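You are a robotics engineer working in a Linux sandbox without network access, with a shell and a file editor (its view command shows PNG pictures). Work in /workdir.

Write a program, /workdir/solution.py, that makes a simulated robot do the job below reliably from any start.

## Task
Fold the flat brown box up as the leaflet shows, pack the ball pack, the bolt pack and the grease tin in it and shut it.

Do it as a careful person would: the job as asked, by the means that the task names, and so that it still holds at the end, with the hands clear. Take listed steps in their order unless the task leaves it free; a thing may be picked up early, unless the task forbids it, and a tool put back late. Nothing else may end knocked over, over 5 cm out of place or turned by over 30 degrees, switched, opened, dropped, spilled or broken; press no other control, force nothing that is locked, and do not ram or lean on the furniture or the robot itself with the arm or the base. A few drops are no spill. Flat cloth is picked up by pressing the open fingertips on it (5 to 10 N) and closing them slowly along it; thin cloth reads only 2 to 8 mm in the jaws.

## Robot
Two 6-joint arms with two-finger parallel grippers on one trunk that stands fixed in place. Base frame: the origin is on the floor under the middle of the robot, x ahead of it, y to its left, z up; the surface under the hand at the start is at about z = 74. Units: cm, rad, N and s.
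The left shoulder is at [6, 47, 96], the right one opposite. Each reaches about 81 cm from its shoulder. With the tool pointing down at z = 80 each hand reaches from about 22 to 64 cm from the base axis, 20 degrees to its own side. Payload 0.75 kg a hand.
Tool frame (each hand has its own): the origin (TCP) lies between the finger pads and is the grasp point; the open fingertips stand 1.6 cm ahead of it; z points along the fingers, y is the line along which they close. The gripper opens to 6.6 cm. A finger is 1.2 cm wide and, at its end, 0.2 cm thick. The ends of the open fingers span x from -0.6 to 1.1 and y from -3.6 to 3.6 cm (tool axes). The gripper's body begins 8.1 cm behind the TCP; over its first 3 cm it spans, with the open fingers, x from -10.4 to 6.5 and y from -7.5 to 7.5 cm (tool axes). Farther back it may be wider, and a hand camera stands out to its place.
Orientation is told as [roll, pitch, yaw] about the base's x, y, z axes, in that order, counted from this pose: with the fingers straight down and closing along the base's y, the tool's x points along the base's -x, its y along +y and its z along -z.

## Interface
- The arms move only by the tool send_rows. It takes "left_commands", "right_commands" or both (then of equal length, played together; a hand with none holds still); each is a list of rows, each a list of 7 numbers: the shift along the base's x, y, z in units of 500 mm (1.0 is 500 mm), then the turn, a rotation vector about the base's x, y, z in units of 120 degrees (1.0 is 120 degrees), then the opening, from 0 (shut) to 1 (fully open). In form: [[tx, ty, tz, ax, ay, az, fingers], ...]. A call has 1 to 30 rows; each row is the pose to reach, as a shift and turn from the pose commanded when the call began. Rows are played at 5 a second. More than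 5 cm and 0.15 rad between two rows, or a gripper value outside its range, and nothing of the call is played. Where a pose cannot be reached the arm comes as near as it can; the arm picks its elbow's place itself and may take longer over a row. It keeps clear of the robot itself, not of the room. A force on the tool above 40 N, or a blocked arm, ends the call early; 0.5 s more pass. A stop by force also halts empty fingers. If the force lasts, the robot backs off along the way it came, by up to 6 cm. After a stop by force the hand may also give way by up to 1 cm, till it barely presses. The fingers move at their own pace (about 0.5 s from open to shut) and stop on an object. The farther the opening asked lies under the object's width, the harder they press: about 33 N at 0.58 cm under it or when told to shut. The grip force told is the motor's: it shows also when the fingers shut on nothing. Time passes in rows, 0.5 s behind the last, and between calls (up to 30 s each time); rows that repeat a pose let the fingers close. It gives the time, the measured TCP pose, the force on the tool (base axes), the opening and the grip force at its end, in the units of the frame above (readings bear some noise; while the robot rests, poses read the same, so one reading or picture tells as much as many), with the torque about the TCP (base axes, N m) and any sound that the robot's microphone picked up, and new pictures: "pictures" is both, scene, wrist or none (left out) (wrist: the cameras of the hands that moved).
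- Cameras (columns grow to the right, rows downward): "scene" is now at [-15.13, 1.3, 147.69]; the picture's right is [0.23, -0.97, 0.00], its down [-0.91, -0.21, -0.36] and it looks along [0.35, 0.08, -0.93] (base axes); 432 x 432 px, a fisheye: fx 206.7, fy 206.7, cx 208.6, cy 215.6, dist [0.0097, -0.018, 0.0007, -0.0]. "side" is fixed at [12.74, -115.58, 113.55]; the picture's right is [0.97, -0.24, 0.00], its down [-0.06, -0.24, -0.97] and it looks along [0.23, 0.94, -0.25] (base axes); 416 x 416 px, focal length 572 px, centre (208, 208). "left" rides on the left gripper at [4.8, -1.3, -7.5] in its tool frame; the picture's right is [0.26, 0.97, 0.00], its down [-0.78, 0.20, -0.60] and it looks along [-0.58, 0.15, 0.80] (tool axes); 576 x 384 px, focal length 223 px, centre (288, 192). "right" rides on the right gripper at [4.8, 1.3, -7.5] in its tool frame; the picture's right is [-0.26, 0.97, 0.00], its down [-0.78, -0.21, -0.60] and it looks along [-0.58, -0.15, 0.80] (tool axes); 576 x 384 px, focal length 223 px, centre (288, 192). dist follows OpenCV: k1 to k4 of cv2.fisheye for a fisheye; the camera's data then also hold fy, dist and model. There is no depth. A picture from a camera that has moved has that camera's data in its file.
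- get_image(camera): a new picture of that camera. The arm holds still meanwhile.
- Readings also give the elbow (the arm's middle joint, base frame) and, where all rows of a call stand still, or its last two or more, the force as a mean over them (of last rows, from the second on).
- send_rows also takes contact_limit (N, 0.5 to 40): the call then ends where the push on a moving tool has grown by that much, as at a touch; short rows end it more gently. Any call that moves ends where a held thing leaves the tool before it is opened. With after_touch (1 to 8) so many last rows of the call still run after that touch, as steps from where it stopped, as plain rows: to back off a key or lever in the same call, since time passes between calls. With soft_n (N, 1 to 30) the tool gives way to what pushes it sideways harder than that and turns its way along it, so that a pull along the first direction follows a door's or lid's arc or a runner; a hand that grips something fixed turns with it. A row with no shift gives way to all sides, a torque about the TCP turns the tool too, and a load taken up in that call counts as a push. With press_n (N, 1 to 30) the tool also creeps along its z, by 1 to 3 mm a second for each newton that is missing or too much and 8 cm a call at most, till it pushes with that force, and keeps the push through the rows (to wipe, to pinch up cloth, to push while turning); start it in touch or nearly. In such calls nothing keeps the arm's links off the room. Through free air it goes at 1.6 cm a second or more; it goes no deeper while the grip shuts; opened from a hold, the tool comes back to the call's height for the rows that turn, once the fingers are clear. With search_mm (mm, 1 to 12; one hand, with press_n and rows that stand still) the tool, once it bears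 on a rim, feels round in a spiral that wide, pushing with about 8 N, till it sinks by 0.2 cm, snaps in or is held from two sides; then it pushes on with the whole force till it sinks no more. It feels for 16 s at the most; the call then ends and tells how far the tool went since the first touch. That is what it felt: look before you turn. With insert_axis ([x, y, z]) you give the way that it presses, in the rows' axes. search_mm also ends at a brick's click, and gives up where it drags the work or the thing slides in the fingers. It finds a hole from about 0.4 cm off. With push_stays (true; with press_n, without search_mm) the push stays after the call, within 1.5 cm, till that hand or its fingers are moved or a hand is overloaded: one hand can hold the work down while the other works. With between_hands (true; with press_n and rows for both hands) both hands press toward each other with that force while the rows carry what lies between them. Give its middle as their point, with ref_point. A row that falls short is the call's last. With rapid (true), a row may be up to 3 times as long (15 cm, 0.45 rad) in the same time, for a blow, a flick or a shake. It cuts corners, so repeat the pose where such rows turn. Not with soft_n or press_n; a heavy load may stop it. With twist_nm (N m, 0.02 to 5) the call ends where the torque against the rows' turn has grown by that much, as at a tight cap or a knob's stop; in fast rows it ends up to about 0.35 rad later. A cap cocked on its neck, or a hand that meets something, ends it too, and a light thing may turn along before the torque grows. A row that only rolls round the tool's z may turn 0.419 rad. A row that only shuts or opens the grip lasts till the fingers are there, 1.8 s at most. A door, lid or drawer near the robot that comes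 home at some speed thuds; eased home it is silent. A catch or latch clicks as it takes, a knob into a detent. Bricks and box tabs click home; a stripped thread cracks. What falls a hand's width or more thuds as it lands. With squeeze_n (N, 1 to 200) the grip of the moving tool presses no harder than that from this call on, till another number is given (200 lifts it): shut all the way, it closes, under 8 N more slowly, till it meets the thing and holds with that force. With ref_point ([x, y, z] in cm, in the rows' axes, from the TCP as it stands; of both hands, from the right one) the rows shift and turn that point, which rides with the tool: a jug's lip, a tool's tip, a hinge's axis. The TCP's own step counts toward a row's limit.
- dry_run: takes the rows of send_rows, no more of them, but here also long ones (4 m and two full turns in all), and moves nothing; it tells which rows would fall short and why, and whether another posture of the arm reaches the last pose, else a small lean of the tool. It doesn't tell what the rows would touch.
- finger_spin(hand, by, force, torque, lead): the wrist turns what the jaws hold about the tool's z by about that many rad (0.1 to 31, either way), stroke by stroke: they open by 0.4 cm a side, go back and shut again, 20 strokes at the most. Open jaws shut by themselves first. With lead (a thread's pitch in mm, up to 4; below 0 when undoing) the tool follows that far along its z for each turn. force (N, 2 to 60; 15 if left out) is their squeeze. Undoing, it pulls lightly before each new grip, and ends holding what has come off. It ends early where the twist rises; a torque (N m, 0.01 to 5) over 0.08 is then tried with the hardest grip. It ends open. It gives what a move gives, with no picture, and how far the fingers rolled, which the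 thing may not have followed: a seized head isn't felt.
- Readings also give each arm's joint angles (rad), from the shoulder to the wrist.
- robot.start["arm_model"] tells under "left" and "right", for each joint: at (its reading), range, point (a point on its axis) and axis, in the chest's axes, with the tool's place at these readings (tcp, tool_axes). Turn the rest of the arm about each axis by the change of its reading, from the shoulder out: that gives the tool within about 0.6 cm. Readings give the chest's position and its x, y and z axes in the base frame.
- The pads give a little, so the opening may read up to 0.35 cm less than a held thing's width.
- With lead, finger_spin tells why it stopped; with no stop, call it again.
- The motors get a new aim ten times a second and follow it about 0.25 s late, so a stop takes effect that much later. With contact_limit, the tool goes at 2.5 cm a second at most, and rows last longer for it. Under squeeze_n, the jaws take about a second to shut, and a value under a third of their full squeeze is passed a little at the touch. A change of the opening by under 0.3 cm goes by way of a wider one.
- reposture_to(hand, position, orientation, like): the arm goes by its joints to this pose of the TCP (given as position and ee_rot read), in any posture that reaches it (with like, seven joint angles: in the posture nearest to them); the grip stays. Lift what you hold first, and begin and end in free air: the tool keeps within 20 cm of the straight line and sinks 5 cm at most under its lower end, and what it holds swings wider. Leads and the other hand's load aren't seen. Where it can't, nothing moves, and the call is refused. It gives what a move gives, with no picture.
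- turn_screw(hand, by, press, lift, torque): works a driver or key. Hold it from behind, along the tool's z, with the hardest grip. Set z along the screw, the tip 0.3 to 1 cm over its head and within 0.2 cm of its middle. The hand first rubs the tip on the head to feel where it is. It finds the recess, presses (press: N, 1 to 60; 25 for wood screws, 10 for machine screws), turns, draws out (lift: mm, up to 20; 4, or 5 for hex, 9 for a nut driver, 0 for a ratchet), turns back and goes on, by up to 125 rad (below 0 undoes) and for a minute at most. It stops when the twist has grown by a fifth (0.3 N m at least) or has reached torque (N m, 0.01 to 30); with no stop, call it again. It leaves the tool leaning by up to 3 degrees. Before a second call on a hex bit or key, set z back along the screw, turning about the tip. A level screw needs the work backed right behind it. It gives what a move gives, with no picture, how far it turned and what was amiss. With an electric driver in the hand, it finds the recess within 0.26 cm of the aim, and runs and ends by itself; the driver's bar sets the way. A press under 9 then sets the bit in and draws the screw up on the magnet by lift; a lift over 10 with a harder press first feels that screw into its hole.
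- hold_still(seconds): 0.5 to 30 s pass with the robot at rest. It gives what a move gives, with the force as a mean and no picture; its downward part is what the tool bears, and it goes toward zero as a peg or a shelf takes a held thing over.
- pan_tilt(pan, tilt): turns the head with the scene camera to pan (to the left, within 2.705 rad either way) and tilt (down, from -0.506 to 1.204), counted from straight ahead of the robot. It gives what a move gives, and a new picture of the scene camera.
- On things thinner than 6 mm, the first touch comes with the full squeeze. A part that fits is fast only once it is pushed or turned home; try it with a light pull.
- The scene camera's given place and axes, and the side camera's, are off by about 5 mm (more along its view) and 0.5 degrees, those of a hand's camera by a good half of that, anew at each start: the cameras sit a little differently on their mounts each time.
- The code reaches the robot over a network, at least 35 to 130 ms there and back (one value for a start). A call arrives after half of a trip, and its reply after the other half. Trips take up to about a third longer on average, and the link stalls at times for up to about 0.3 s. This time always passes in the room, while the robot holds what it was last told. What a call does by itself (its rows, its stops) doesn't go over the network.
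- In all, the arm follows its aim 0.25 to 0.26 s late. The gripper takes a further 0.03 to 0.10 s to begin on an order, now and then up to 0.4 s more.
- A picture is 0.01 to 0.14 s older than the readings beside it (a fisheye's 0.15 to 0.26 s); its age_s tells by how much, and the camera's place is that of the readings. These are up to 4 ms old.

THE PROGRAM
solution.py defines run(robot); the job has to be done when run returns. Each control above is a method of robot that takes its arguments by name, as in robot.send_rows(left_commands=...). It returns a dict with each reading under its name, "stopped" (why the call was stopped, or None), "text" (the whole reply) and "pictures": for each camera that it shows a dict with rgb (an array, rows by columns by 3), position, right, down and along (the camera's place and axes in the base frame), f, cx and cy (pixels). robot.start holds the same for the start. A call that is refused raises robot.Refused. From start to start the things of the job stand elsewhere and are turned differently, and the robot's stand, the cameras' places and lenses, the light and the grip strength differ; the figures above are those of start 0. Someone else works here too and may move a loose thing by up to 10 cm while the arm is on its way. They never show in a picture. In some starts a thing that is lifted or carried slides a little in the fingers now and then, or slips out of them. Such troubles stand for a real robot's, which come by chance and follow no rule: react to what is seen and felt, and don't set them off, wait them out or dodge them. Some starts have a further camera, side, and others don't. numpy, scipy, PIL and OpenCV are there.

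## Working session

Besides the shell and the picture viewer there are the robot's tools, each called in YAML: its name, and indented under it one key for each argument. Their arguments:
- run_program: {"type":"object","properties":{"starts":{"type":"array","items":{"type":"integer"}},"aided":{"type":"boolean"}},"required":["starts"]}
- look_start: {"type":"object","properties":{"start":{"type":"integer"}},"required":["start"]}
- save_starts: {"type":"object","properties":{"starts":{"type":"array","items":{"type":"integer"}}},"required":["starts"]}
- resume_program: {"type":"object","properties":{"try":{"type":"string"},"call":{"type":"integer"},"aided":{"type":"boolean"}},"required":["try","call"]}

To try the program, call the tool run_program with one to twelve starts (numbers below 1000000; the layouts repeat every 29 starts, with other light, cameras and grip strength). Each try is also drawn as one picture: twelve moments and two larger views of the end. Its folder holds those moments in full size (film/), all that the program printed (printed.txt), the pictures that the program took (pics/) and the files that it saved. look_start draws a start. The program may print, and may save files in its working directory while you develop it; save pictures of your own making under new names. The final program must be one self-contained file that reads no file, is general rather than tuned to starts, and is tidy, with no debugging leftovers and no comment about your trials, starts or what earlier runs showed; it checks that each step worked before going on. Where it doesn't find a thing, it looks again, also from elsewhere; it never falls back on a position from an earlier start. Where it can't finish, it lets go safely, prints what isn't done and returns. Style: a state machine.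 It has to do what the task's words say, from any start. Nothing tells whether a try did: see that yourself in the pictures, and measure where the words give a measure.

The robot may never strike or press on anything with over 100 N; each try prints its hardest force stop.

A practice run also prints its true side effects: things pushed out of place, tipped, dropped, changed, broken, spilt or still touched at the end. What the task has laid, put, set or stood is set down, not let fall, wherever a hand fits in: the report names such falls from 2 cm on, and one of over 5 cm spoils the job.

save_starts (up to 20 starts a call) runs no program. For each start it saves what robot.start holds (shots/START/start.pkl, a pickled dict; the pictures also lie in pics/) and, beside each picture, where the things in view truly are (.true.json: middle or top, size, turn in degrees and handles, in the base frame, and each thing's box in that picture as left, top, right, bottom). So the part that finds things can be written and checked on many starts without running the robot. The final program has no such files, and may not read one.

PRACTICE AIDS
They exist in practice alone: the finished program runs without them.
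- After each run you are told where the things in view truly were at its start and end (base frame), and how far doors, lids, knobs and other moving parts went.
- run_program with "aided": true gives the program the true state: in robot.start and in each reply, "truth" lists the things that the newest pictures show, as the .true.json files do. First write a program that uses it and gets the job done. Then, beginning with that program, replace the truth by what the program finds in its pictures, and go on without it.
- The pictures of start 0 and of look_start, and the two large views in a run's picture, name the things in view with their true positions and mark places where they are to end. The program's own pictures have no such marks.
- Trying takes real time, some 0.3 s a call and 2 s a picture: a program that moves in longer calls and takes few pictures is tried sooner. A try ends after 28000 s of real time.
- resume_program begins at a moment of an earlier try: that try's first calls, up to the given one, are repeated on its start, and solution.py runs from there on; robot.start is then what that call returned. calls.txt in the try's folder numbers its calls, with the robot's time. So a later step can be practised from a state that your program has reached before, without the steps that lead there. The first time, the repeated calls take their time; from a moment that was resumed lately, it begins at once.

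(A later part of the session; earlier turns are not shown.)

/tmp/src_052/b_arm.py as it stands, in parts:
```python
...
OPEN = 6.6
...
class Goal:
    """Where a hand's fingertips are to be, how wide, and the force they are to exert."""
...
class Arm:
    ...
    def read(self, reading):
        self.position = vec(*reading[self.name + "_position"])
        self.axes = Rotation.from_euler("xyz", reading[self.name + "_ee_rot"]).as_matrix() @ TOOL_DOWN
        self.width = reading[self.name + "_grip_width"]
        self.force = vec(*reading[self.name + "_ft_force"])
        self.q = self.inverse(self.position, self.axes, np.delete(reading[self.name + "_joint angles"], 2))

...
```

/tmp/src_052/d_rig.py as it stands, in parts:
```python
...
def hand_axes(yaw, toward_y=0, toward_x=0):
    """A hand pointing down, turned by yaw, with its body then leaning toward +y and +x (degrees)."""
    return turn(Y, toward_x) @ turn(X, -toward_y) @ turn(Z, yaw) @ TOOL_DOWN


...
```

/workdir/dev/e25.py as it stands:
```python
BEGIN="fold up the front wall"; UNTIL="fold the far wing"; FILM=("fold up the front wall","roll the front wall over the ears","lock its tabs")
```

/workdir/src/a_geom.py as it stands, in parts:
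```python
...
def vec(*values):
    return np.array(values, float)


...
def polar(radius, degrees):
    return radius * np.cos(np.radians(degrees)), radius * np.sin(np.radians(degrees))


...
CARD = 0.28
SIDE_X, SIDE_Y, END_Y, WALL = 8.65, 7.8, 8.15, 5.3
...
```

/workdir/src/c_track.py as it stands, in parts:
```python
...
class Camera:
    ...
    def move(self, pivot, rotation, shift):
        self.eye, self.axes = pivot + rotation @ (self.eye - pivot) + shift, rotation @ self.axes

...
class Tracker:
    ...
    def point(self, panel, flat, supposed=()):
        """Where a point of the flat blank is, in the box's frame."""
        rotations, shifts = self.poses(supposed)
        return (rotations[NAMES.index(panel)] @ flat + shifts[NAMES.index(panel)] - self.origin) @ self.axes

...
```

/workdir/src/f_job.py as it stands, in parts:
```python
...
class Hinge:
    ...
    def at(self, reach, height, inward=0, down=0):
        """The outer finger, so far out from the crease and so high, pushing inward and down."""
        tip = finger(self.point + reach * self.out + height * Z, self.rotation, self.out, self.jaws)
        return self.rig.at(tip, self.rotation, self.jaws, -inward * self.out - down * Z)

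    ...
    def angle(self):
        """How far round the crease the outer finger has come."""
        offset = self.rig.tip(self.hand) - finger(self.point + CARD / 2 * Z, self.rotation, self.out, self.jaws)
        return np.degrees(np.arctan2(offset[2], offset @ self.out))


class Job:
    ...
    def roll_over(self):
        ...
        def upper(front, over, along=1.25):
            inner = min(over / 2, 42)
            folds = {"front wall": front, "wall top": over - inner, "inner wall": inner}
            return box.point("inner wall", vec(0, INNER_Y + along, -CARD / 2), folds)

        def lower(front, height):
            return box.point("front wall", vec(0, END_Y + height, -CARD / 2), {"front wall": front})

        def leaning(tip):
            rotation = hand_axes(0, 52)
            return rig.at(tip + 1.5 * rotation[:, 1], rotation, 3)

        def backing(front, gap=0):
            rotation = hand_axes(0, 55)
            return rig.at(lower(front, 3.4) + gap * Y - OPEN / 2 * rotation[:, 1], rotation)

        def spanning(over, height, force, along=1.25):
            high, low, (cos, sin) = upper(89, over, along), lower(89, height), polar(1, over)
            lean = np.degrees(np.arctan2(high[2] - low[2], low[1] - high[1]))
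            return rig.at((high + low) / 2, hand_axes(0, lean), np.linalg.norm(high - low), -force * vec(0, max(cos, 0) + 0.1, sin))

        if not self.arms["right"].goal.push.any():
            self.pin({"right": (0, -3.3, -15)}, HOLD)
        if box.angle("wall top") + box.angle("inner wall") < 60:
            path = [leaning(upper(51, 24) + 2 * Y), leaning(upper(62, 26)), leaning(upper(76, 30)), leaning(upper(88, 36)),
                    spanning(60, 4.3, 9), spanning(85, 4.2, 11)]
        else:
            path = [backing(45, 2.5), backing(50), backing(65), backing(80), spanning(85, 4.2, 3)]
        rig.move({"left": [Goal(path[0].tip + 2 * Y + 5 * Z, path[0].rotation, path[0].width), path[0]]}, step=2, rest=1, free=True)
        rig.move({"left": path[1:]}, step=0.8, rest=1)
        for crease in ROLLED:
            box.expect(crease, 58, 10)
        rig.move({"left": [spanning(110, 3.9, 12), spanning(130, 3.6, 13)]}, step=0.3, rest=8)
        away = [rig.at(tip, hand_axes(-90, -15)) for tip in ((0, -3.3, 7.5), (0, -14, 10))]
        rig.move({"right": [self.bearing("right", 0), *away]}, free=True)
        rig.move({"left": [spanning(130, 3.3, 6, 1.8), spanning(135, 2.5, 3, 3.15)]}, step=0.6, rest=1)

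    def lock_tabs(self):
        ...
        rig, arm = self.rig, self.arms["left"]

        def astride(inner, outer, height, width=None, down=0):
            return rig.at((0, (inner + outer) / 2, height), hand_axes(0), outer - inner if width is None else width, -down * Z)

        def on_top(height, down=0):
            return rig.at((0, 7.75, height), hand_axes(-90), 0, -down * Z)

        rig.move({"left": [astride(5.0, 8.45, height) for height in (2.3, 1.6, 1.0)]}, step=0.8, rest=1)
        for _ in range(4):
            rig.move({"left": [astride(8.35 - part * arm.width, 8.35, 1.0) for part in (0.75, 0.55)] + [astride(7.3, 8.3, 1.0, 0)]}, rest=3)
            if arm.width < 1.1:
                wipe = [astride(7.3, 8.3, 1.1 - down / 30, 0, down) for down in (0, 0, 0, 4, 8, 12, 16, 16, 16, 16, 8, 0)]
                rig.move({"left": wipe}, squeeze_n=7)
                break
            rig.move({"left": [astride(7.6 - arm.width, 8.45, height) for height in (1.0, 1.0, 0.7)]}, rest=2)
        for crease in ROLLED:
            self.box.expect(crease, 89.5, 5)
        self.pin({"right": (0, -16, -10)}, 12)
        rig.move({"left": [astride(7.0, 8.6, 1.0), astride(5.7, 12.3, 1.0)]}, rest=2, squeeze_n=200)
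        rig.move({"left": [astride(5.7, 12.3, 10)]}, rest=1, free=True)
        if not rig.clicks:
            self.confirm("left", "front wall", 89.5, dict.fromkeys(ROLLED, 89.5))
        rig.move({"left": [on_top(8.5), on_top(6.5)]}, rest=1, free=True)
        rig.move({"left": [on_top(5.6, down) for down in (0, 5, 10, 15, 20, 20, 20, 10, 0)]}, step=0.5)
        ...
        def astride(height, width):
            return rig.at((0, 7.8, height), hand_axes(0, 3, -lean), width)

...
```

```bash
cd /workdir; cat dev/lg.sh dev/sm.sh dev/pic.py; dev/lg.sh 055 | cut -c1-200 | head -120
```

```text
#!/bin/bash
# lg.sh RUN [from-line]
cat /workdir/runs/$1*/log.txt | sed "s/.*stops so far.*/@@/" | sed -z 's/\n      est/  est/g' | sed -E 's/ T\[([^]]*) 74\.[12]\]/ T[\1]/; s/ w6\.(5[5-9]|6[0-9])//g' | tail -n +${2:-1} | grep -v "^@@" | cut -c1-400
#!/bin/bash
# sm.sh RUN: calls per state and troubles, one line a start
for d in /workdir/runs/$1_*; do python3 - $d <<'PY'
import sys,re
L=[l.rstrip() for l in open(sys.argv[1]+'/log.txt')]; out=[]; last=None
for l in L:
    m=re.match(r'== (.*) (\d+) t=\d+$',l) or re.match(r'(END) (\d+)',l)
    if m:
        if last: out.append(f"{''.join(w[0] for w in last[0].split() if w!='the')}{int(m[2])-last[1]}{last[2]}")
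        last=[m[1],int(m[2]),'']
    elif l.startswith('== TROUBLE'): last[2]='!'
    elif 'Traceback' in l: out.append('CRASH')
print(sys.argv[1].split('_')[-1],*out)
PY
done
# pic.py RUN call... -> picture number prefix of the picture(s) taken at that call (runs without FILM)
import sys,glob
def mapping(d):
    calls=[l.split() for l in open(d+'/calls.txt')]
    shots=[int(c[0]) for c in calls if c[-1] in('get_image','pan_tilt')]
    names=[p.split('/')[-1][:-4] for p in sorted(glob.glob(d+'/pics/*.png')) if not p.split('/')[-1].startswith('000')]
    return dict(zip(shots,names)) if len(shots)==len(names) else print('mismatch',len(shots),len(names))
if __name__=='__main__':
    m=mapping(glob.glob(f'/workdir/runs/{sys.argv[1]}*')[0]); print(*[m[int(c)] for c in sys.argv[2:]])
== fold up the front wall 171 t=304
172 t=305 |l [0.03 16.73 8.58] d[0.03 -0.02 0.00] e0.3 F[5 -5 -2]  est[37.5 0.4] 1.2 T[37.3 0.2] 2 FS=91/91 NS=90/89 FFE=84/85 NFE=84/85 FBE=85/86 NBE=85/85
173 t=308 |r [-0.06 -3.24 1.76] d[-0.06 0.06 -0.15] e0.2 F[1 0 3]  est[37.5 0.4] 1.2 T[37.3 0.2] 2 FS=91/91 NS=90/89 FFE=84/85 NFE=84/85 FBE=85/86 NBE=85/85
174 see right 0 est[37.5 0.4] 1.2 T[37.3 0.2] 2 FS=91/91 NS=90/89 FFE=84/85 NFE=84/85 FBE=85/86 NBE=85/85
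175 t=309 |r [0.08 -3.48 0.34] d[0.08 -0.18 -0.08] e0.2 F[0 4 25]  est[37.5 0.4] 1.2 T[37.3 0.2] 2 FS=91/91 NS=90/89 FFE=84/85 NFE=84/85 FBE=85/86 NBE=85/85
176 t=312 |l [-0.14 16.51 1.64] d[-0.14 -0.04 -0.13] e0.1 F[-3 4 2]  est[37.5 0.4] 1.2 T[37.3 0.2] 2 FS=91/91 NS=90/89 FFE=84/85 NFE=84/85 FBE=85/86 NBE=85/85
177 see left 1 est[37.3 0.6] 1.8 T[37.3 0.2] 2 FS=91/91 NS=90/89 FFE=84/85 NFE=84/85 FBE=85/86 NBE=85/85
178 t=314 |l [0.02 15.86 0.73] d[0.02 -0.09 0.16] e1.4 F[-4 23 9] |r [0.24 -3.66 0.34] d[0.09 -0.21 -0.07] e0.2 F[3 -4 23]  est[37.3 0.6] 1.8 T[37.3 0.2] 2 FS=91/91 NS=90/89 FFE=84/85 NFE=84/85 FBE=85
179 t=318 |l [0.15 14.85 3.88] d[0.15 -0.18 0.29] e1.6 F[-3 18 4]  est[37.3 0.6] 1.8 T[37.3 0.2] 2 FS=91/91 NS=90/89 FFE=84/85 NFE=84/85 FBE=85/85 NBE=85/85 WT=0/15 IW=0/22
179 pry 13 0 -> 0.37
180 t=320 |l [0.10 16.58 3.96] d[0.10 -0.17 -0.11] e0.3 F[4 -4 -3] |r [0.25 -3.70 0.36] d[0.10 -0.25 -0.05] e0.3 F[-4 -2 23]  est[37.3 0.6] 1.8 T[37.3 0.2] 2 FS=91/91 NS=90/89 FFE=84/85 NFE=84/85 FBE=
181 t=321 |l [0.07 16.60 1.82] d[0.07 0.05 0.05] e0.3 F[-3 5 1]  est[37.3 0.6] 1.8 T[37.3 0.2] 2 FS=91/91 NS=90/89 FFE=84/85 NFE=84/85 FBE=85/85 NBE=85/85 WT=9/2 IW=0/14
182 see left 1 est[37.3 0.5] 1.6 T[37.3 0.2] 2 FS=91/91 NS=90/89 FFE=84/85 NFE=84/85 FBE=85/85 NBE=85/85 WT=11/2 IW=0/14
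183 t=324 |l [-0.15 15.36 0.72] d[-0.15 -0.59 0.14] e0.7 F[-3 11 7] |r [0.28 -3.66 0.36] d[0.10 -0.29 -0.06] e0.3 F[-1 -5 23]  est[37.3 0.5] 1.6 T[37.3 0.1] 2 FS=91/91 NS=90/89 FFE=84/85 NFE=84/85 FBE
184 t=328 |l [-0.07 13.64 3.71] d[-0.07 -1.39 0.72] e2.1 F[1 6 -2]  est[37.3 0.5] 1.6 T[37.4 0.1] 2 FS=91/91 NS=90/89 FFE=84/85 NFE=84/85 FBE=85/85 NBE=85/85 FW=0/4 WT=11/12 IW=0/34
184 pry 8 0.6 -> 1.56
185 favours {'wall top': 42} {'wall top': 2} -> 0.86
186 t=330 |l [-0.07 13.12 4.58] d[-0.07 -0.29 0.13] e0.8 F[-1 4 -4] |r [0.29 -3.67 0.35] d[0.11 -0.31 -0.06] e0.4 F[0 0 24]  est[37.3 0.5] 1.6 T[37.4 0.1] 2 FS=91/91 NS=90/89 FFE=84/85 NFE=84/85 FBE=8
187 t=334 |l [0.52 5.59 5.84] d[0.52 0.13 0.16] e1.2 F[-2 8 0]  est[37.3 0.5] 1.6 T[37.4 0.0] 1 FS=91/89 NS=90/88 FFE=84/89 NFE=84/89 FBE=85/85 NBE=85/85 FW=0/85 WT=11/12 IW=0/19
189 t=346 |l [0.02 10.71 12.36] d[0.02 0.05 -0.04] e0.2 F[-0 0 -3]  est[37.3 0.5] 1.6 T[37.4 0.0] 1 FS=91/89 NS=90/88 FFE=84/86 NFE=84/86 FBE=85/85 NBE=85/85 FW=0/49 WT=11/2 IW=0/19
190 favours {'front wall': 20.0, 'wall top': 2.4000000000000004, 'inner wall': 6.0} {'front wall': 5.0, 'wall top': 0.6000000000000001, 'inner wall': 1.5} -> 0.6
190 favours {'front wall': 35.0, 'wall top': 4.199999999999999, 'inner wall': 10.5} {'front wall': 20.0, 'wall top': 2.4000000000000004, 'inner wall': 6.0} -> 0.7
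190 favours {'front wall': 50, 'wall top': 6, 'inner wall': 15} {'front wall': 35.0, 'wall top': 4.199999999999999, 'inner wall': 10.5} -> 0.82
190 see left 1 est[37.4 0.4] 1.6 T[37.4 0.0] 1 FS=91/89 NS=90/88 FFE=84/86 NFE=84/86 FBE=85/85 NBE=85/85 FW=48/49 WT=6/2 IW=16/19
191 peek scene est[37.4 0.4] 1.6 T[37.4 0.0] 1 FS=91/89 NS=90/88 FFE=84/86 NFE=84/86 FBE=85/85 NBE=85/85 FW=48/49 WT=6/2 IW=16/19
== roll the front wall over the ears 191 t=346
192 t=349 |l [-0.01 15.06 4.77] d[-0.01 -0.12 -0.10] e0.4 F[-3 2 4] w3.02  est[37.4 0.4] 1.6 T[37.4 0.0] 1 FS=91/89 NS=90/88 FFE=84/86 NFE=84/86 FBE=85/85 NBE=85/85 FW=48/49 WT=6/2 IW=16/19
193 t=353 |l [0.24 7.69 5.45] d[0.24 0.23 0.17] e0.5 F[1 3 8] w2.78  est[37.4 0.4] 1.6 T[37.4 0.0] 1 FS=91/89 NS=90/88 FFE=84/90 NFE=84/90 FBE=85/85 NBE=85/85 FW=48/90 WT=6/28 IW=16/43
194   ! stopped in row 7 (left hand): the held thing left the tool; the commanded pose is now the measured one
195 t=357 |l [0.33 7.54 4.29] d[0.33 0.12 0.02] e0.7 F[5 -2 10] w2.35 |r [0.17 -3.66 0.34] d[0.15 -0.37 -0.07] e0.5 F[-3 -4 22]  est[37.4 0.4] 1.6 T[37.4 0.0] 1 FS=91/90 NS=90/90 FFE=84/89 NFE=84/89 F
195 t=357 |l [0.33 7.54 4.29] d[0.33 0.12 0.02] e0.7 F[5 -2 10] w2.35  est[37.4 0.4] 1.6 T[37.4 0.0] 1 FS=91/90 NS=90/90 FFE=84/89 NFE=84/89 FBE=85/85 NBE=85/85 FW=58/86 WT=58/86 IW=58/39
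196 t=360 |r [-0.02 -14.22 9.87] d[-0.02 -0.22 -0.13] e0.2 F[4 4 -0]  est[37.4 0.4] 1.6 T[37.4 0.0] 1 FS=91/90 NS=90/90 FFE=84/89 NFE=84/89 FBE=85/85 NBE=85/85 FW=58/86 WT=58/86 IW=58/40
197 t=361 |l [-0.04 6.74 2.95] d[-0.04 -0.02 -0.04] e0.3 F[-4 4 4] w3.28  est[37.4 0.4] 1.6 T[37.3 0.1] 2 FS=91/90 NS=90/90 FFE=84/90 NFE=84/90 FBE=85/85 NBE=85/85 FW=58/90 WT=58/97 IW=58/38
198 peek scene est[37.4 0.4] 1.6 T[37.3 0.1] 2 FS=91/90 NS=90/90 FFE=84/90 NFE=84/90 FBE=85/85 NBE=85/85 FW=58/90 WT=58/97 IW=58/38
== lock its tabs 198 t=361
199 t=363 |l [-0.17 6.93 0.77] d[-0.17 0.21 -0.23] e0.4 F[-1 5 4] w4.54  est[37.4 0.4] 1.6 T[37.2 0.9] 2 FS=91/90 NS=90/90 FFE=84/89 NFE=84/89 FBE=85/85 NBE=85/85 FW=58/84 WT=58/74 IW=58/51
200 t=365 |l [-0.04 7.82 0.77] d[-0.04 0.02 -0.23] e0.4 F[4 -7 -3] w4.47  est[37.4 0.4] 1.6 T[37.3 1.7] 2 FS=91/90 NS=90/90 FFE=84/89 NFE=84/89 FBE=85/85 NBE=85/85 FW=58/83 WT=58/69 IW=58/58
201 t=367 |l [0.12 5.91 0.44] d[0.12 0.12 -0.26] e0.4 F[-4 6 2] w5.34  est[37.4 0.4] 1.6 T[37.5 -2.4] 1 FS=91/90 NS=90/90 FFE=84/87 NFE=84/87 FBE=85/85 NBE=85/85 FW=58/53 WT=58/52 IW=58/27
202 t=369 |l [-0.07 6.58 2.40] d[-0.07 -1.22 1.40] e2.1 F[1 -8 8] w0.41  est[37.4 0.4] 1.6 T[37.4 -1.9 74.3] 0 tilt1 FS=91/90 NS=90/90 FFE=84/89 NFE=84/89 FBE=85/84 NBE=85/84 FW=58/80 WT=58/7 IW=58/16
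203 t=372 |l [-0.00 7.51 1.97] d[-0.00 -0.29 0.87] e0.7 F[-2 1 3] w1.06  est[37.4 0.4] 1.6 T[37.4 -1.5] 1 FS=91/90 NS=90/90 FFE=84/88 NFE=84/88 FBE=85/84 NBE=85/84 FW=58/70 WT=58/16 IW=58/18
204 t=373 |r [0.00 -16.02 1.96] d[0.00 -0.02 0.09] e0.5 F[1 1 1]  est[37.4 0.4] 1.6 T[37.4 -1.5] 0 FS=91/90 NS=90/90 FFE=84/88 NFE=84/88 FBE=85/84 NBE=85/84 FW=90/71 WT=90/15 IW=90/18
205 see right -1 est[37.4 0.4] 1.6 T[37.4 -1.5] 0 FS=91/90 NS=90/90 FFE=84/88 NFE=84/88 FBE=85/84 NBE=85/84 FW=90/71 WT=90/15 IW=90/18
206 see scene 1 est[37.5 -1.2] 0.2 T[37.4 -1.5] 0 FS=91/90 NS=90/90 FFE=84/88 NFE=84/88 FBE=85/84 NBE=85/84 FW=89/71 WT=89/15 IW=90/18
206 see right 1 est[37.5 -1.1] 0.3 T[37.4 -1.5] 0 FS=91/90 NS=90/90 FFE=84/88 NFE=84/88 FBE=85/84 NBE=85/84 FW=89/71 WT=89/15 IW=90/18
207 t=376 |r [-0.05 -15.92 0.24] d[-0.05 0.08 -0.13] e0.1 F[3 2 12]  est[37.5 -1.1] 0.3 T[37.4 -1.5] 0 FS=91/90 NS=90/90 FFE=84/88 NFE=84/88 FBE=85/84 NBE=85/84 FW=89/71 WT=89/15 IW=90/18
208 t=378 |l [0.00 8.94 0.91] d[0.00 -0.06 -0.09] e0.2 F[4 -6 -3]  est[37.5 -1.1] 0.3 T[37.4 -1.5] 0 FS=91/90 NS=90/90 FFE=84/87 NFE=84/87 FBE=85/84 NBE=85/84 FW=89/47 WT=89/29 IW=90/23
209 t=379 |l [0.20 9.05 9.77] d[0.20 0.05 -0.23] e0.3 F[0 -1 -3]  est[37.5 -1.1] 0.3 T[37.4 -1.5] 0 FS=91/90 NS=90/90 FFE=84/87 NFE=84/87 FBE=85/84 NBE=85/84 FW=89/47 WT=89/29 IW=90/23
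210 favours {'front wall': 35.800000000000004, 'wall top': 35.800000000000004, 'inner wall': 35.800000000000004} {'front wall': 8.950000000000001, 'wall top': 8.950000000000001, 'inner wall': 8.950000
210 favours {'front wall': 62.65, 'wall top': 62.65, 'inner wall': 62.65} {'front wall': 35.800000000000004, 'wall top': 35.800000000000004, 'inner wall': 35.800000000000004} -> 0.05
210 favours {'front wall': 89.5, 'wall top': 89.5, 'inner wall': 89.5} {'front wall': 35.800000000000004, 'wall top': 35.800000000000004, 'inner wall': 35.800000000000004} -> 0.01
210 see left 1 est[37.4 -1.0] 0.3 T[37.4 -1.5] 0 FS=91/90 NS=90/90 FFE=84/87 NFE=84/87 FBE=85/84 NBE=85/84 FW=30/47 WT=34/29 IW=36/23
== TROUBLE lock its tabs 210 the front wall isn't up
211 t=381 |l [0.22 8.83 9.88] d[0.01 -0.03 0.12] e0.2 F[0 -2 -3]  est[37.4 -1.0] 0.3 T[37.4 -1.5] 0 FS=91/90 NS=90/90 FFE=84/87 NFE=84/87 FBE=85/84 NBE=85/84 FW=30/47 WT=34/29 IW=36/23
212 t=383 |l [0.13 9.02 13.78] d[-0.08 0.16 0.01] e0.1 F[-1 -0 -3]  est[37.4 -1.0] 0.3 T[37.4 -1.5] 0 FS=91/90 NS=90/90 FFE=84/87 NFE=84/87 FBE=85/84 NBE=85/84 FW=30/47 WT=34/29 IW=36/23
213 t=384 |l [-2.03 12.90 15.98] d[-0.27 0.04 -0.02] e0.3 F[4 -7 0]  est[37.4 -1.0] 0.3 T[37.4 -1.5] 0 FS=91/90 NS=90/90 FFE=84/87 NFE=84/87 FBE=85/84 NBE=85/84 FW=30/47 WT=34/29 IW=36/23
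214 t=386 |r [-0.03 -16.11 0.24] d[-0.06 0.06 -0.13] e0.3 F[-1 -0 5]  est[37.4 -1.0] 0.3 T[37.4 -1.5] 0 FS=91/90 NS=90/90 FFE=84/87 NFE=84/87 FBE=85/84 NBE=85/84 FW=30/47 WT=34/29 IW=36/23
215 t=387 |r [0.02 -16.59 8.95] d[-0.01 0.10 -0.05] e0.1 F[-1 -1 -3]  est[37.4 -1.0] 0.3 T[37.4 -1.5] 0 FS=91/90 NS=90/90 FFE=84/87 NFE=84/87 FBE=85/84 NBE=85/84 FW=30/47 WT=34/29 IW=36/23
216 t=389 |r [-2.15 -20.49 15.76] d[-0.15 0.19 -0.24] e0.1 F[3 4 -1]  est[37.4 -1.0] 0.3 T[37.4 -1.5] 0 FS=91/90 NS=90/90 FFE=84/87 NFE=84/87 FBE=85/84 NBE=85/84 FW=30/47 WT=34/29 IW=36/23
217 t=394 |l [-1.35 30.97 22.12] d[-0.08 -0.00 0.12] e0.3 F[4 -3 0] |r [-1.71 -36.90 21.95] d[-0.08 0.13 -0.05] e0.5 F[6 3 0]  est[37.4 -1.0] 0.3 T[37.4 -1.5] 0 FS=91/90 NS=90/90 FFE=84/87 NFE=84/87 F
218 see scene 1 est[37.5 -1.3] 0.7 T[37.4 -1.5] 0 FS=91/90 NS=90/90 FFE=84/87 NFE=84/87 FBE=86/84 NBE=85/84 FW=34/47 WT=34/29 IW=36/23
218 search -> 1.0
219 t=398 |l [-1.69 17.03 14.75] d[0.08 0.01 -0.25] e0.5 F[2 -1 2] |r [-0.15 -18.16 14.92] d[0.08 -0.16 -0.08] e0.5 F[-4 -3 1]  est[37.5 -1.3] 0.7 T[37.4 -1.5] 0 FS=91/90 NS=90/90 FFE=84/87 NFE=84/87 
221 see left 1 est[37.5 -1.3] 0.5 T[37.4 -1.5] 0 FS=91/90 NS=90/90 FFE=84/87 NFE=84/87 FBE=86/84 NBE=85/84 FW=37/47 WT=36/29 IW=39/23
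221 see right 1 est[37.4 -1.3] 0.5 T[37.4 -1.5] 0 FS=91/90 NS=90/90 FFE=85/87 NFE=84/87 FBE=86/84 NBE=85/84 FW=38/47 WT=35/29 IW=38/23
== roll the front wall over the ears 221 t=398
222 t=402 |r [-0.09 -3.35 1.97] d[-0.09 -0.05 0.05] e0.6 F[1 0 2]  est[37.4 -1.3] 0.5 T[37.4 -1.5] 0 FS=91/90 NS=90/90 FFE=85/87 NFE=84/87 FBE=86/84 NBE=85/84 FW=38/47 WT=35/29 IW=38/23
223 see right 0 est[37.4 -1.3] 0.5 T[37.4 -1.5] 0 FS=91/90 NS=90/90 FFE=85/87 NFE=84/87 FBE=86/84 NBE=85/84 FW=38/47 WT=35/29 IW=38/23
224 t=404 |r [-0.13 -3.47 0.34] d[-0.13 -0.17 -0.07] e0.5 F[-1 1 22]  est[37.4 -1.3] 0.5 T[37.4 -1.5] 0 FS=91/90 NS=90/90 FFE=85/87 NFE=84/87 FBE=86/84 NBE=85/84 FW=38/47 WT=35/29 IW=38/23
225 t=407 |l [0.02 11.35 5.15] d[0.02 0.08 0.00] e0.2 F[-3 2 3]  est[37.4 -1.3] 0.5 T[37.4 -1.5] 0 FS=91/90 NS=90/90 FFE=85/87 NFE=84/86 FBE=86/84 NBE=85/84 FW=38/45 WT=35/30 IW=38/24
226 t=410 |l [0.31 8.81 4.40] d[0.31 1.36 -0.88] e1.8 F[-4 10 1] w5.46  est[37.4 -1.3] 0.5 T[37.4 -1.6] 0 FS=91/89 NS=90/89 FFE=85/86 NFE=84/86 FBE=86/84 NBE=85/84 FW=38/46 WT=35/43 IW=38/47
227 t=413 |l [0.35 8.60 3.59] d[0.35 1.18 -0.68] e1.6 F[-2 8 6] w5.17  est[37.4 -1.3] 0.5 T[37.4 -1.6] 0 FS=91/89 NS=90/89 FFE=85/86 NFE=84/86 FBE=86/84 NBE=85/84 FW=58/46 WT=58/49 IW=58/59
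228 t=416 |r [0.04 -13.95 10.08] d[0.04 0.05 0.08] e0.3 F[3 3 -2]  est[37.4 -1.3] 0.5 T[36.2 -2.6] -1 FS=91/89 NS=90/89 FFE=85/86 NFE=84/86 FBE=86/84 NBE=85/84 FW=58/43 WT=58/49 IW=58/62
229 t=418 |l [-0.16 6.70 3.03] d[-0.16 -0.06 0.05] e0.3 F[-5 6 4] w4.95  est[37.4 -1.3] 0.5 T[36.8 -3.4] 0 FS=91/89 NS=90/89 FFE=85/88 NFE=84/89 FBE=86/84 NBE=85/84 FW=58/51 WT=58/44 IW=58/76
230 peek scene est[37.4 -1.3] 0.5 T[36.8 -3.4] 0 FS=91/89 NS=90/89 FFE=85/88 NFE=84/89 FBE=86/84 NBE=85/84 FW=58/51 WT=58/44 IW=58/76
== lock its tabs 230 t=418
231 t=419 |l [0.13 6.32 2.75] d[0.13 -0.41 1.75] e1.0 F[-8 10 20] w4.76  est[37.4 -1.3] 0.5 T[37.1 -3.7] 0 FS=91/90 NS=90/90 FFE=85/103 NFE=84/104 FBE=86/84 NBE=85/84 FW=58/57 WT=58/35 IW=58/86
232 t=421 |l [0.26 6.46 2.73] d[0.26 -1.34 1.73] e2.4 F[4 -9 6] w4.75  est[37.4 -1.3] 0.5 T[37.1 -3.7] -1 FS=91/90 NS=90/90 FFE=85/90 NFE=84/92 FBE=86/84 NBE=85/84 FW=58/56 WT=58/35 IW=58/86
233 t=423 |l [-0.01 5.68 0.78] d[-0.01 0.03 0.08] e0.4 F[-6 7 2] w5.66  est[37.4 -1.3] 0.5 T[37.0 -4.3] 0 FS=91/90 NS=90/90 FFE=85/88 NFE=84/87 FBE=86/84 NBE=85/84 FW=58/51 WT=58/35 IW=58/47
234 t=425 |l [-0.12 6.80 2.26] d[-0.12 -1.00 1.26] e1.7 F[3 -7 4] w0.94  est[37.4 -1.3] 0.5 T[37.6 -3.8 74.4] 2 tilt2 FS=91/90 NS=90/90 FFE=85/89 NFE=84/89 FBE=86/84 NBE=85/84 FW=58/72 WT=58/12 IW=58/
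235 t=428 |l [-0.01 7.53 1.71] d[-0.01 -0.27 0.61] e0.6 F[1 -1 1] w1.54  est[37.4 -1.3] 0.5 T[37.4 -3.5] 1 FS=91/90 NS=90/90 FFE=85/88 NFE=84/88 FBE=86/84 NBE=85/84 FW=58/64 WT=58/12 IW=58/33
236 t=429 |r [-0.10 -16.04 1.90] d[-0.10 -0.04 0.03] e0.4 F[-0 1 2]  est[37.4 -1.3] 0.5 T[37.4 -3.4] 1 FS=91/90 NS=90/90 FFE=85/88 NFE=84/88 FBE=86/84 NBE=85/84 FW=90/64 WT=90/12 IW=90/33
237 see right -1 est[37.4 -1.3] 0.5 T[37.4 -3.4] 1 FS=91/90 NS=90/90 FFE=85/88 NFE=84/88 FBE=86/84 NBE=85/84 FW=90/64 WT=90/12 IW=90/33
238 see scene 1 est[37.5 -3.0] 0.6 T[37.4 -3.4] 1 FS=91/90 NS=90/90 FFE=85/88 NFE=84/88 FBE=86/84 NBE=85/84 FW=89/64 WT=89/12 IW=90/33
238 see right 1 est[37.5 -3.0] 0.7 T[37.4 -3.4] 1 FS=91/90 NS=90/90 FFE=85/88 NFE=84/88 FBE=86/84 NBE=85/84 FW=89/64 WT=89/12 IW=90/33
239 t=432 |r [0.00 -16.00 0.27] d[0.00 0.00 -0.10] e0.2 F[1 3 11]  est[37.5 -3.0] 0.7 T[37.4 -3.3] 1 FS=91/90 NS=90/90 FFE=85/88 NFE=84/88 FBE=86/84 NBE=85/84 FW=89/65 WT=89/12 IW=90/33
240 t=434 |l [-0.00 8.86 1.28] d[-0.00 -0.14 0.28] e0.2 F[5 -7 -3]  est[37.5 -3.0] 0.7 T[37.4 -3.4] 1 FS=91/90 NS=90/90 FFE=85/87 NFE=84/87 FBE=86/84 NBE=85/84 FW=89/51 WT=89/26 IW=90/36
241 t=435 |l [0.09 8.93 10.15] d[0.09 -0.07 0.15] e0.2 F[-1 2 -4]  est[37.5 -3.0] 0.7 T[37.4 -3.4] 1 FS=91/90 NS=90/90 FFE=85/87 NFE=84/87 FBE=86/84 NBE=85/84 FW=89/51 WT=89/26 IW=90/36
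242 favours {'front wall': 35.800000000000004, 'wall top': 35.800000000000004, 'inner wall': 35.800000000000004} {'front wall': 8.950000000000001, 'wall top': 8.950000000000001, 'inner wall': 8.950000
242 favours {'front wall': 62.65, 'wall top': 62.65, 'inner wall': 62.65} {'front wall': 35.800000000000004, 'wall top': 35.800000000000004, 'inner wall': 35.800000000000004} -> 0.74
242 favours {'front wall': 89.5, 'wall top': 89.5, 'inner wall': 89.5} {'front wall': 62.65, 'wall top': 62.65, 'inner wall': 62.65} -> 0.05
242 see left 1 est[37.4 -2.8] 1.0 T[37.4 -3.4] 1 FS=91/90 NS=90/90 FFE=85/87 NFE=84/87 FBE=86/84 NBE=85/84 FW=51/51 WT=57/26 IW=62/36
== TROUBLE lock its tabs 242 the front wall isn't up
243 t=437 |l [0.21 8.69 10.22] d[0.04 -0.01 0.07] e0.1 F[0 -1 -3]  est[37.4 -2.8] 1.0 T[37.4 -3.4] 1 FS=91/90 NS=90/90 FFE=85/87 NFE=84/87 FBE=86/84 NBE=85/84 FW=51/51 WT=57/26 IW=62/36
244 t=439 |l [0.18 8.78 14.09] d[-0.00 0.08 -0.06] e0.1 F[-1 0 -4]  est[37.4 -2.8] 1.0 T[37.4 -3.4] 1 FS=91/90 NS=90/90 FFE=85/87 NFE=84/87 FBE=86/84 NBE=85/84 FW=51/51 WT=57/26 IW=62/36
245 t=440 |l [-1.69 12.76 15.96] d[0.06 0.03 -0.04] e0.3 F[5 -7 -0]  est[37.4 -2.8] 1.0 T[37.4 -3.4] 1 FS=91/90 NS=90/90 FFE=85/87 NFE=84/87 FBE=86/84 NBE=85/84 FW=51/51 WT=57/26 IW=62/36
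246 t=442 |r [-0.02 -16.21 0.26] d[0.00 -0.00 -0.11] e0.3 F[-0 1 5]  est[37.4 -2.8] 1.0 T[37.4 -3.4] 1 FS=91/90 NS=90/90 FFE=85/87 NFE=84/87 FBE=86/84 NBE=85/84 FW=51/51 WT=57/26 IW=62/36
247 t=443 |r [0.19 -16.74 9.02] d[0.22 -0.01 0.02] e0.4 F[-0 -0 -4]  est[37.4 -2.8] 1.0 T[37.4 -3.4] 1 FS=91/90 NS=90/90 FFE=85/87 NFE=84/87 FBE=86/84 NBE=85/84 FW=51/50 WT=57/26 IW=62/36
248 t=445 |r [-1.87 -20.71 16.06] d[0.22 -0.02 0.06] e0.5 F[5 4 -2]  est[37.4 -2.8] 1.0 T[37.4 -3.4] 1 FS=91/90 NS=90/90 FFE=85/87 NFE=84/87 FBE=86/84 NBE=85/84 FW=51/50 WT=57/26 IW=62/36
249 t=450 |l [-1.08 32.86 22.17] d[-0.22 0.05 0.17] e0.3 F[4 -3 -0] |r [-2.06 -35.11 21.86] d[-0.06 0.06 -0.14] e0.5 F[4 1 -0]  est[37.4 -2.8] 1.0 T[37.4 -3.4] 1 FS=91/90 NS=90/90 FFE=85/87 NFE=84/87 
250 see scene 1 est[37.4 -3.0] 1.6 T[37.4 -3.4] 1 FS=91/90 NS=90/90 FFE=85/87 NFE=84/87 FBE=86/84 NBE=85/84 FW=48/50 WT=57/26 IW=63/36
250 search -> 1.0
251 t=454 |l [-1.44 17.08 14.99] d[0.08 0.03 -0.01] e0.5 F[-2 4 1] |r [-0.57 -18.02 15.08] d[-0.06 -0.03 0.08] e0.8 F[-4 -4 -0]  est[37.4 -3.0] 1.6 T[37.4 -3.4] 1 FS=91/90 NS=90/90 FFE=85/87 NFE=84/87
253 see left 1 est[37.5 -3.2] 1.0 T[37.4 -3.4] 1 FS=91/90 NS=90/90 FFE=84/87 NFE=84/87 FBE=86/84 NBE=85/84 FW=48/50 WT=57/26 IW=63/36
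253 see right 1 est[37.3 -3.1] 1.0 T[37.4 -3.4] 1 FS=91/90 NS=90/90 FFE=84/87 NFE=84/87 FBE=86/84 NBE=85/84 FW=49/50 WT=57/26 IW=63/36
== roll the front wall over the ears 253 t=454
254 t=459 |r [-0.03 -3.33 1.97] d[-0.03 -0.03 0.05] e0.6 F[0 0 2]  est[37.3 -3.1] 1.0 T[37.4 -3.4] 1 FS=91/90 NS=90/90 FFE=84/87 NFE=84/87 FBE=86/84 NBE=85/84 FW=49/50 WT=57/26 IW=63/36
255 see right 0 est[37.3 -3.1] 1.0 T[37.4 -3.4] 1 FS=91/90 NS=90/90 FFE=84/87 NFE=84/87 FBE=86/84 NBE=85/84 FW=49/50 WT=57/26 IW=63/36
256 t=461 |r [-0.05 -3.36 0.32] d[-0.05 -0.06 -0.09] e0.2 F[2 4 22]  est[37.3 -3.1] 1.0 T[37.4 -3.4] 1 FS=91/90 NS=90/90 FFE=84/87 NFE=84/87 FBE=86/84 NBE=85/84 FW=49/50 WT=57/26 IW=63/36
257 t=464 |l [-0.04 11.18 5.08] d[-0.04 -0.08 -0.07] e0.5 F[-2 3 4]  est[37.3 -3.1] 1.0 T[37.4 -3.4] 1 FS=91/90 NS=90/90 FFE=84/86 NFE=84/86 FBE=86/84 NBE=85/84 FW=49/39 WT=57/41 IW=63/50
258 t=466 |l [0.20 7.75 5.02] d[0.20 0.29 -0.27] e0.9 F[0 2 -0] w2.45  est[37.3 -3.1] 1.0 T[37.4 -3.4] 1 FS=91/90 NS=90/89 FFE=84/90 NFE=84/90 FBE=86/84 NBE=85/84 FW=49/89 WT=57/47 IW=63/50
259 t=470 |l [-0.07 7.65 3.81] d[-0.07 0.23 -0.46] e1.1 F[-1 2 6] w2.25  est[37.3 -3.1] 1.0 T[37.3 -3.4] 1 FS=91/90 NS=90/90 FFE=84/89 NFE=84/89 FBE=86/84 NBE=85/84 FW=58/86 WT=58/71 IW=58/72
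260 t=472 |r [0.09 -13.93 9.89] d[0.09 0.07 -0.11] e0.1 F[5 3 -2]  est[37.3 -3.1] 1.0 T[37.3 -3.4] 1 FS=91/90 NS=90/90 FFE=84/89 NFE=84/89 FBE=86/84 NBE=85/84 FW=58/87 WT=58/72 IW=58/72
261 t=474 |l [-0.08 6.73 3.00] d[-0.08 -0.03 0.02] e0.3 F[-4 6 4] w3.24  est[37.3 -3.1] 1.0 T[37.4 -3.6] 1 FS=91/90 NS=90/90 FFE=84/89 NFE=84/89 FBE=86/84 NBE=85/84 FW=58/86 WT=58/70 IW=58/70
262 peek scene est[37.3 -3.1] 1.0 T[37.4 -3.6] 1 FS=91/90 NS=90/90 FFE=84/89 NFE=84/89 FBE=86/84 NBE=85/84 FW=58/86 WT=58/70 IW=58/70
== lock its tabs 262 t=474
263 t=475 |l [-0.18 6.81 0.95] d[-0.18 0.08 -0.05] e0.6 F[-4 6 4] w3.47  est[37.3 -3.1] 1.0 T[37.3 -3.2] 1 FS=91/90 NS=90/90 FFE=84/90 NFE=84/89 FBE=86/84 NBE=85/84 FW=58/87 WT=58/74 IW=58/77
264 t=477 |l [0.04 7.69 0.97] d[0.04 -0.11 -0.03] e0.4 F[3 -5 0] w0.85  est[37.3 -3.1] 1.0 T[37.5 -3.5 74.3] 1 tilt1 FS=91/90 NS=90/89 FFE=84/90 NFE=84/90 FBE=86/84 NBE=85/84 FW=58/90 WT=58/70 IW=58/1
265 t=480 |l [-0.17 8.17 0.61] d[-0.17 0.37 -0.49] e1.4 F[0 1 1] w0.88  est[37.3 -3.1] 1.0 T[37.3 -3.0 74.3] 1 FS=91/90 NS=90/90 FFE=84/90 NFE=84/90 FBE=86/84 NBE=85/84 FW=58/90 WT=58/75 IW=58/105
266 t=482 |r [-0.01 -15.90 1.93] d[-0.01 0.10 0.06] e0.4 F[1 2 2]  est[37.3 -3.1] 1.0 T[37.3 -3.1 74.3] 1 tilt1 FS=91/90 NS=90/90 FFE=84/90 NFE=84/90 FBE=86/84 NBE=85/84 FW=90/90 WT=90/75 IW=90/105
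267 see right 1 est[37.2 -2.7] 0.7 T[37.3 -3.1 74.3] 1 tilt1 FS=91/90 NS=90/90 FFE=84/90 NFE=84/90 FBE=86/84 NBE=85/84 FW=90/90 WT=90/75 IW=90/105
```

```bash
cd /workdir; python3 - <<'E'
p='src/f_job.py'; s=open(p).read()
def rep(a,b):
    global s
    assert s.count(a)==1,a
    s=s.replace(a,b)
rep('''        def lower(front, height):
            return box.point("front wall", vec(0, END_Y + height, -CARD / 2), {"front wall": front})

        def leaning(tip):
            rotation = hand_axes(0, 52)
            return rig.at(tip + 1.5 * rotation[:, 1], rotation, 3)

        def backing(front, gap=0):
            rotation = hand_axes(0, 55)
            return rig.at(lower(front, 3.4) + gap * Y - OPEN / 2 * rotation[:, 1], rotation)

        def spanning(over, height, force, along=1.25):
            high, low, (cos, sin) = upper(89, over, along), lower(89, height), polar(1, over)
''','''        def leaning(front, over, width, back=0, above=0):
            rotation = hand_axes(0, 52)
            return rig.at(upper(front, over) + vec(0, back, above) + width / 2 * rotation[:, 1], rotation, width)

        def spanning(over, height, force, along=1.25):
            high, (cos, sin) = upper(89, over, along), polar(1, over)
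            low = box.point("front wall", vec(0, END_Y + height, -CARD / 2), {"front wall": 89})
''')
rep('''        if box.angle("wall top") + box.angle("inner wall") < 60:
            path = [leaning(upper(51, 24) + 2 * Y), leaning(upper(62, 26)), leaning(upper(76, 30)), leaning(upper(88, 36)),
                    spanning(60, 4.3, 9), spanning(85, 4.2, 11)]
        else:
            path = [backing(45, 2.5), backing(50), backing(65), backing(80), spanning(85, 4.2, 3)]
        rig.move({"left": [Goal(path[0].tip + 2 * Y + 5 * Z, path[0].rotation, path[0].width), path[0]]}, step=2, rest=1, free=True)
        rig.move({"left": path[1:]}, step=0.8, rest=1)
''','''        bent, width = (24, 3) if box.angle("wall top") + box.angle("inner wall") < 45 else (49, 4)
        rig.move({"left": [leaning(51, bent, width, 4, 5), leaning(51, bent, width, 2)]}, step=2, rest=1, free=True)
        raising = [leaning(front, bent + more, width) for front, more in ((62, 2), (76, 6), (88, 12))]
        rig.move({"left": raising + [spanning(bent + 36, 4.3, 9), spanning(85, 4.2, 11)]}, step=0.8, rest=1)
''')
rep('''        rig.move({"left": [astride(5.0, 8.45, height) for height in (2.3, 1.6, 1.0)]}, step=0.8, rest=1)
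        for _ in range(4):
            rig.move({"left": [astride(8.35 - part * arm.width, 8.35, 1.0) for part in (0.75, 0.55)] + [astride(7.3, 8.3, 1.0, 0)]}, rest=3)
            if arm.width < 1.1:
                wipe = [astride(7.3, 8.3, 1.1 - down / 30, 0, down) for down in (0, 0, 0, 4, 8, 12, 16, 16, 16, 16, 8, 0)]
                rig.move({"left": wipe}, squeeze_n=7)
                break
            rig.move({"left": [astride(7.6 - arm.width, 8.45, height) for height in (1.0, 1.0, 0.7)]}, rest=2)
''','''        rig.move({"left": [astride(inner, 8.45, height) for inner, height in ((5.3, 2.3), (5.55, 1.6), (5.8, 1.1))]}, step=0.8, rest=1)
        for _ in range(4):
            rig.move({"left": [astride(8.35 - part * arm.width, 8.35, 1.0) for part in (0.75, 0.55)] + [astride(7.3, 8.3, 1.0, 0)]}, rest=3)
            if not 1.1 < arm.width < 2.8:
                break
            rig.move({"left": [astride(7.6 - arm.width, 8.45, height) for height in (1.0, 1.0, 0.7)]}, rest=2)
        if arm.width <= 1.1:
            rig.move({"left": [astride(7.3, 8.3, 1.1 - down / 30, 0, down) for down in (0, 0, 0, 4, 8, 12, 16, 16, 16, 16, 8, 0)]}, squeeze_n=7)
''')
open(p,'w').write(s)
E
cat > dev/lf.sh <<'E'
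#!/bin/bash
# lf.sh RUN [from-pattern]: log with only the front wall's creases
/workdir/dev/lg.sh $1 | sed -n "/${2:-roll the front}/,\$p" | grep -v favours | sed -E 's/ (FS|NS|FBE|NBE)=[-0-9/]+//g; s/est\[[^]]*\] [-0-9.]+ //; s/(FW|WT|IW|FFE|NFE)=[-0-9]+\//\1=/g' | cut -c1-230
E
chmod +x dev/lf.sh; python3 dev/mk.py dev/e25.py 053_start18 171
```

```text
resume runs/053_start18 171
```

resume_program:
  try: "runs/053_start18"
  call: 171
  aided: true

```text
start 18: the program ran to its end; ended at 395 s after 47 calls; force stops 0; side effects: none; picture: runs/057_start18/film.png
truly, at the start (base frame, cm): flat brown box middle [45.2, -8.1, 74.1], turned -172.0 degrees; ball pack middle [33.9, 22.5, 75.0], turned -78.0 degrees; flat brown box inside top [45.2, -8.3, 74.3], turned -172.0 degrees; bolt pack middle [39.7, 14.8, 75.0], turned -101.0 degrees; grease tin middle [61.4, 27.2, 75.0], turned 112.0 degrees; flat brown box right side middle [34.0, -9.7, 74.1], turned to -0.0 degrees (shut 90.0, open 0.0); flat brown box right front ear middle [32.5, 0.9, 74.1], turned to -0.0 degrees (shut 90.0, open 0.0); flat brown box front wall middle [43.7, 2.6, 74.1], turned to -0.0 degrees (shut 90.0, open 0.0); flat brown box wall top middle [43.2, 5.6, 74.1], turned to -0.0 degrees (shut 90.0, open 0.0); flat brown box right back ear middle [35.5, -20.3, 74.1], turned to 0.0 degrees (shut 90.0, open 0.0); flat brown box inner wall middle [42.8, 8.5, 74.1], turned to -0.0 degrees (shut 90.0, open 0.0); flat brown box back wall middle [46.7, -18.8, 74.1], turned to -0.0 degrees (shut 90.0, open 0.0); flat brown box left side middle [56.4, -6.5, 74.1], turned to -0.0 degrees (shut 90.0, open 0.0); flat brown box left front ear middle [54.9, 4.1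, 74.1], turned to -0.0 degrees (shut 90.0, open 0.0); flat brown box right lid wing middle [38.1, -30.8, 74.1], turned to 0.0 degrees (shut 90.0, open 0.0); flat brown box left back ear middle [57.9, -17.1, 74.1], turned to 0.0 degrees (shut 90.0, open 0.0)
truly, at the end (base frame, cm): flat brown box middle [37.1, 0.5, 74.2], turned -179.0 degrees; ball pack middle [38.0, 28.8, 75.0], turned -90.0 degrees; flat brown box inside top [37.1, 0.3, 74.3], turned -179.0 degrees; bolt pack middle [46.2, 27.1, 75.0], turned -90.0 degrees; grease tin middle [61.4, 27.2, 75.0], turned 112.0 degrees; flat brown box wall top middle [36.9, 8.3, 79.5], turned to 89.5 degrees (shut 90.0, open 0.0); flat brown box lid middle [37.4, -20.7, 74.1], turned to 0.0 degrees (shut 90.0, open 0.0); flat brown box back wall middle [37.3, -10.4, 74.2], turned to -0.0 degrees (shut 90.0, open 0.0); flat brown box inner wall middle [37.0, 7.9, 76.8], turned to 89.7 degrees (shut 90.0, open 0.0); flat brown box front wall middle [36.9, 8.7, 76.8], turned to 89.5 degrees (shut 90.0, open 0.0); flat brown box right back ear middle [31.5, -7.7, 76.8], turned to 84.5 degrees (shut 90.0, open 0.0); flat brown box left back ear middle [42.9, -7.5, 76.8], turned to 85.2 degrees (shut 90.0, open 0.0); flat brown box right front ear middle [31.2, 8.2, 76.8], turned to 89.6 degrees (shut 90.0, open 0.0); flat brown box left front ear middle [42.7, 8.4, 76.8], turned to 89.6 degrees (shut 90.0, open 0.0); flat brown box right lid wing middle [27.2, -21.2, 74.2], turned to 0.1 degrees (shut 90.0, open 0.0); flat brown box left lid wing middle [47.7, -20.8, 74.2], turned to 0.2 degrees (shut 90.0, open 0.0)
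truly, parts that move: flat brown box right side turns from 90 (shut) to 0 (open) degrees: -0 at the start, -0 to 90 on the way, 89.9 at the end; flat brown box right front ear turns from 90 (shut) to 0 (open) degrees: -0 at the start, -0 to 90.1 on the way, 89.6 at the end; flat brown box front wall turns from 90 (shut) to 0 (open) degrees: -0 at the start, -0.1 to 90.5 on the way, 89.5 at the end; flat brown box wall top turns from 90 (shut) to 0 (open) degrees: -0 at the start, -0 to 97.1 on the way, 89.5 at the end; flat brown box right back ear turns from 90 (shut) to 0 (open) degrees: 0 at the start, 0 to 85.1 on the way, 84.5 at the end; flat brown box inner wall turns from 90 (shut) to 0 (open) degrees: -0 at the start, -0 to 110 on the way, 89.7 at the end; flat brown box back wall turns from 90 (shut) to 0 (open) degrees: -0 at the start, -0.8 to 1.4 on the way, -0 at the end; flat brown box left side turns from 90 (shut) to 0 (open) degrees: -0 at the start, -0 to 90.9 on the way, 90 at the end
```

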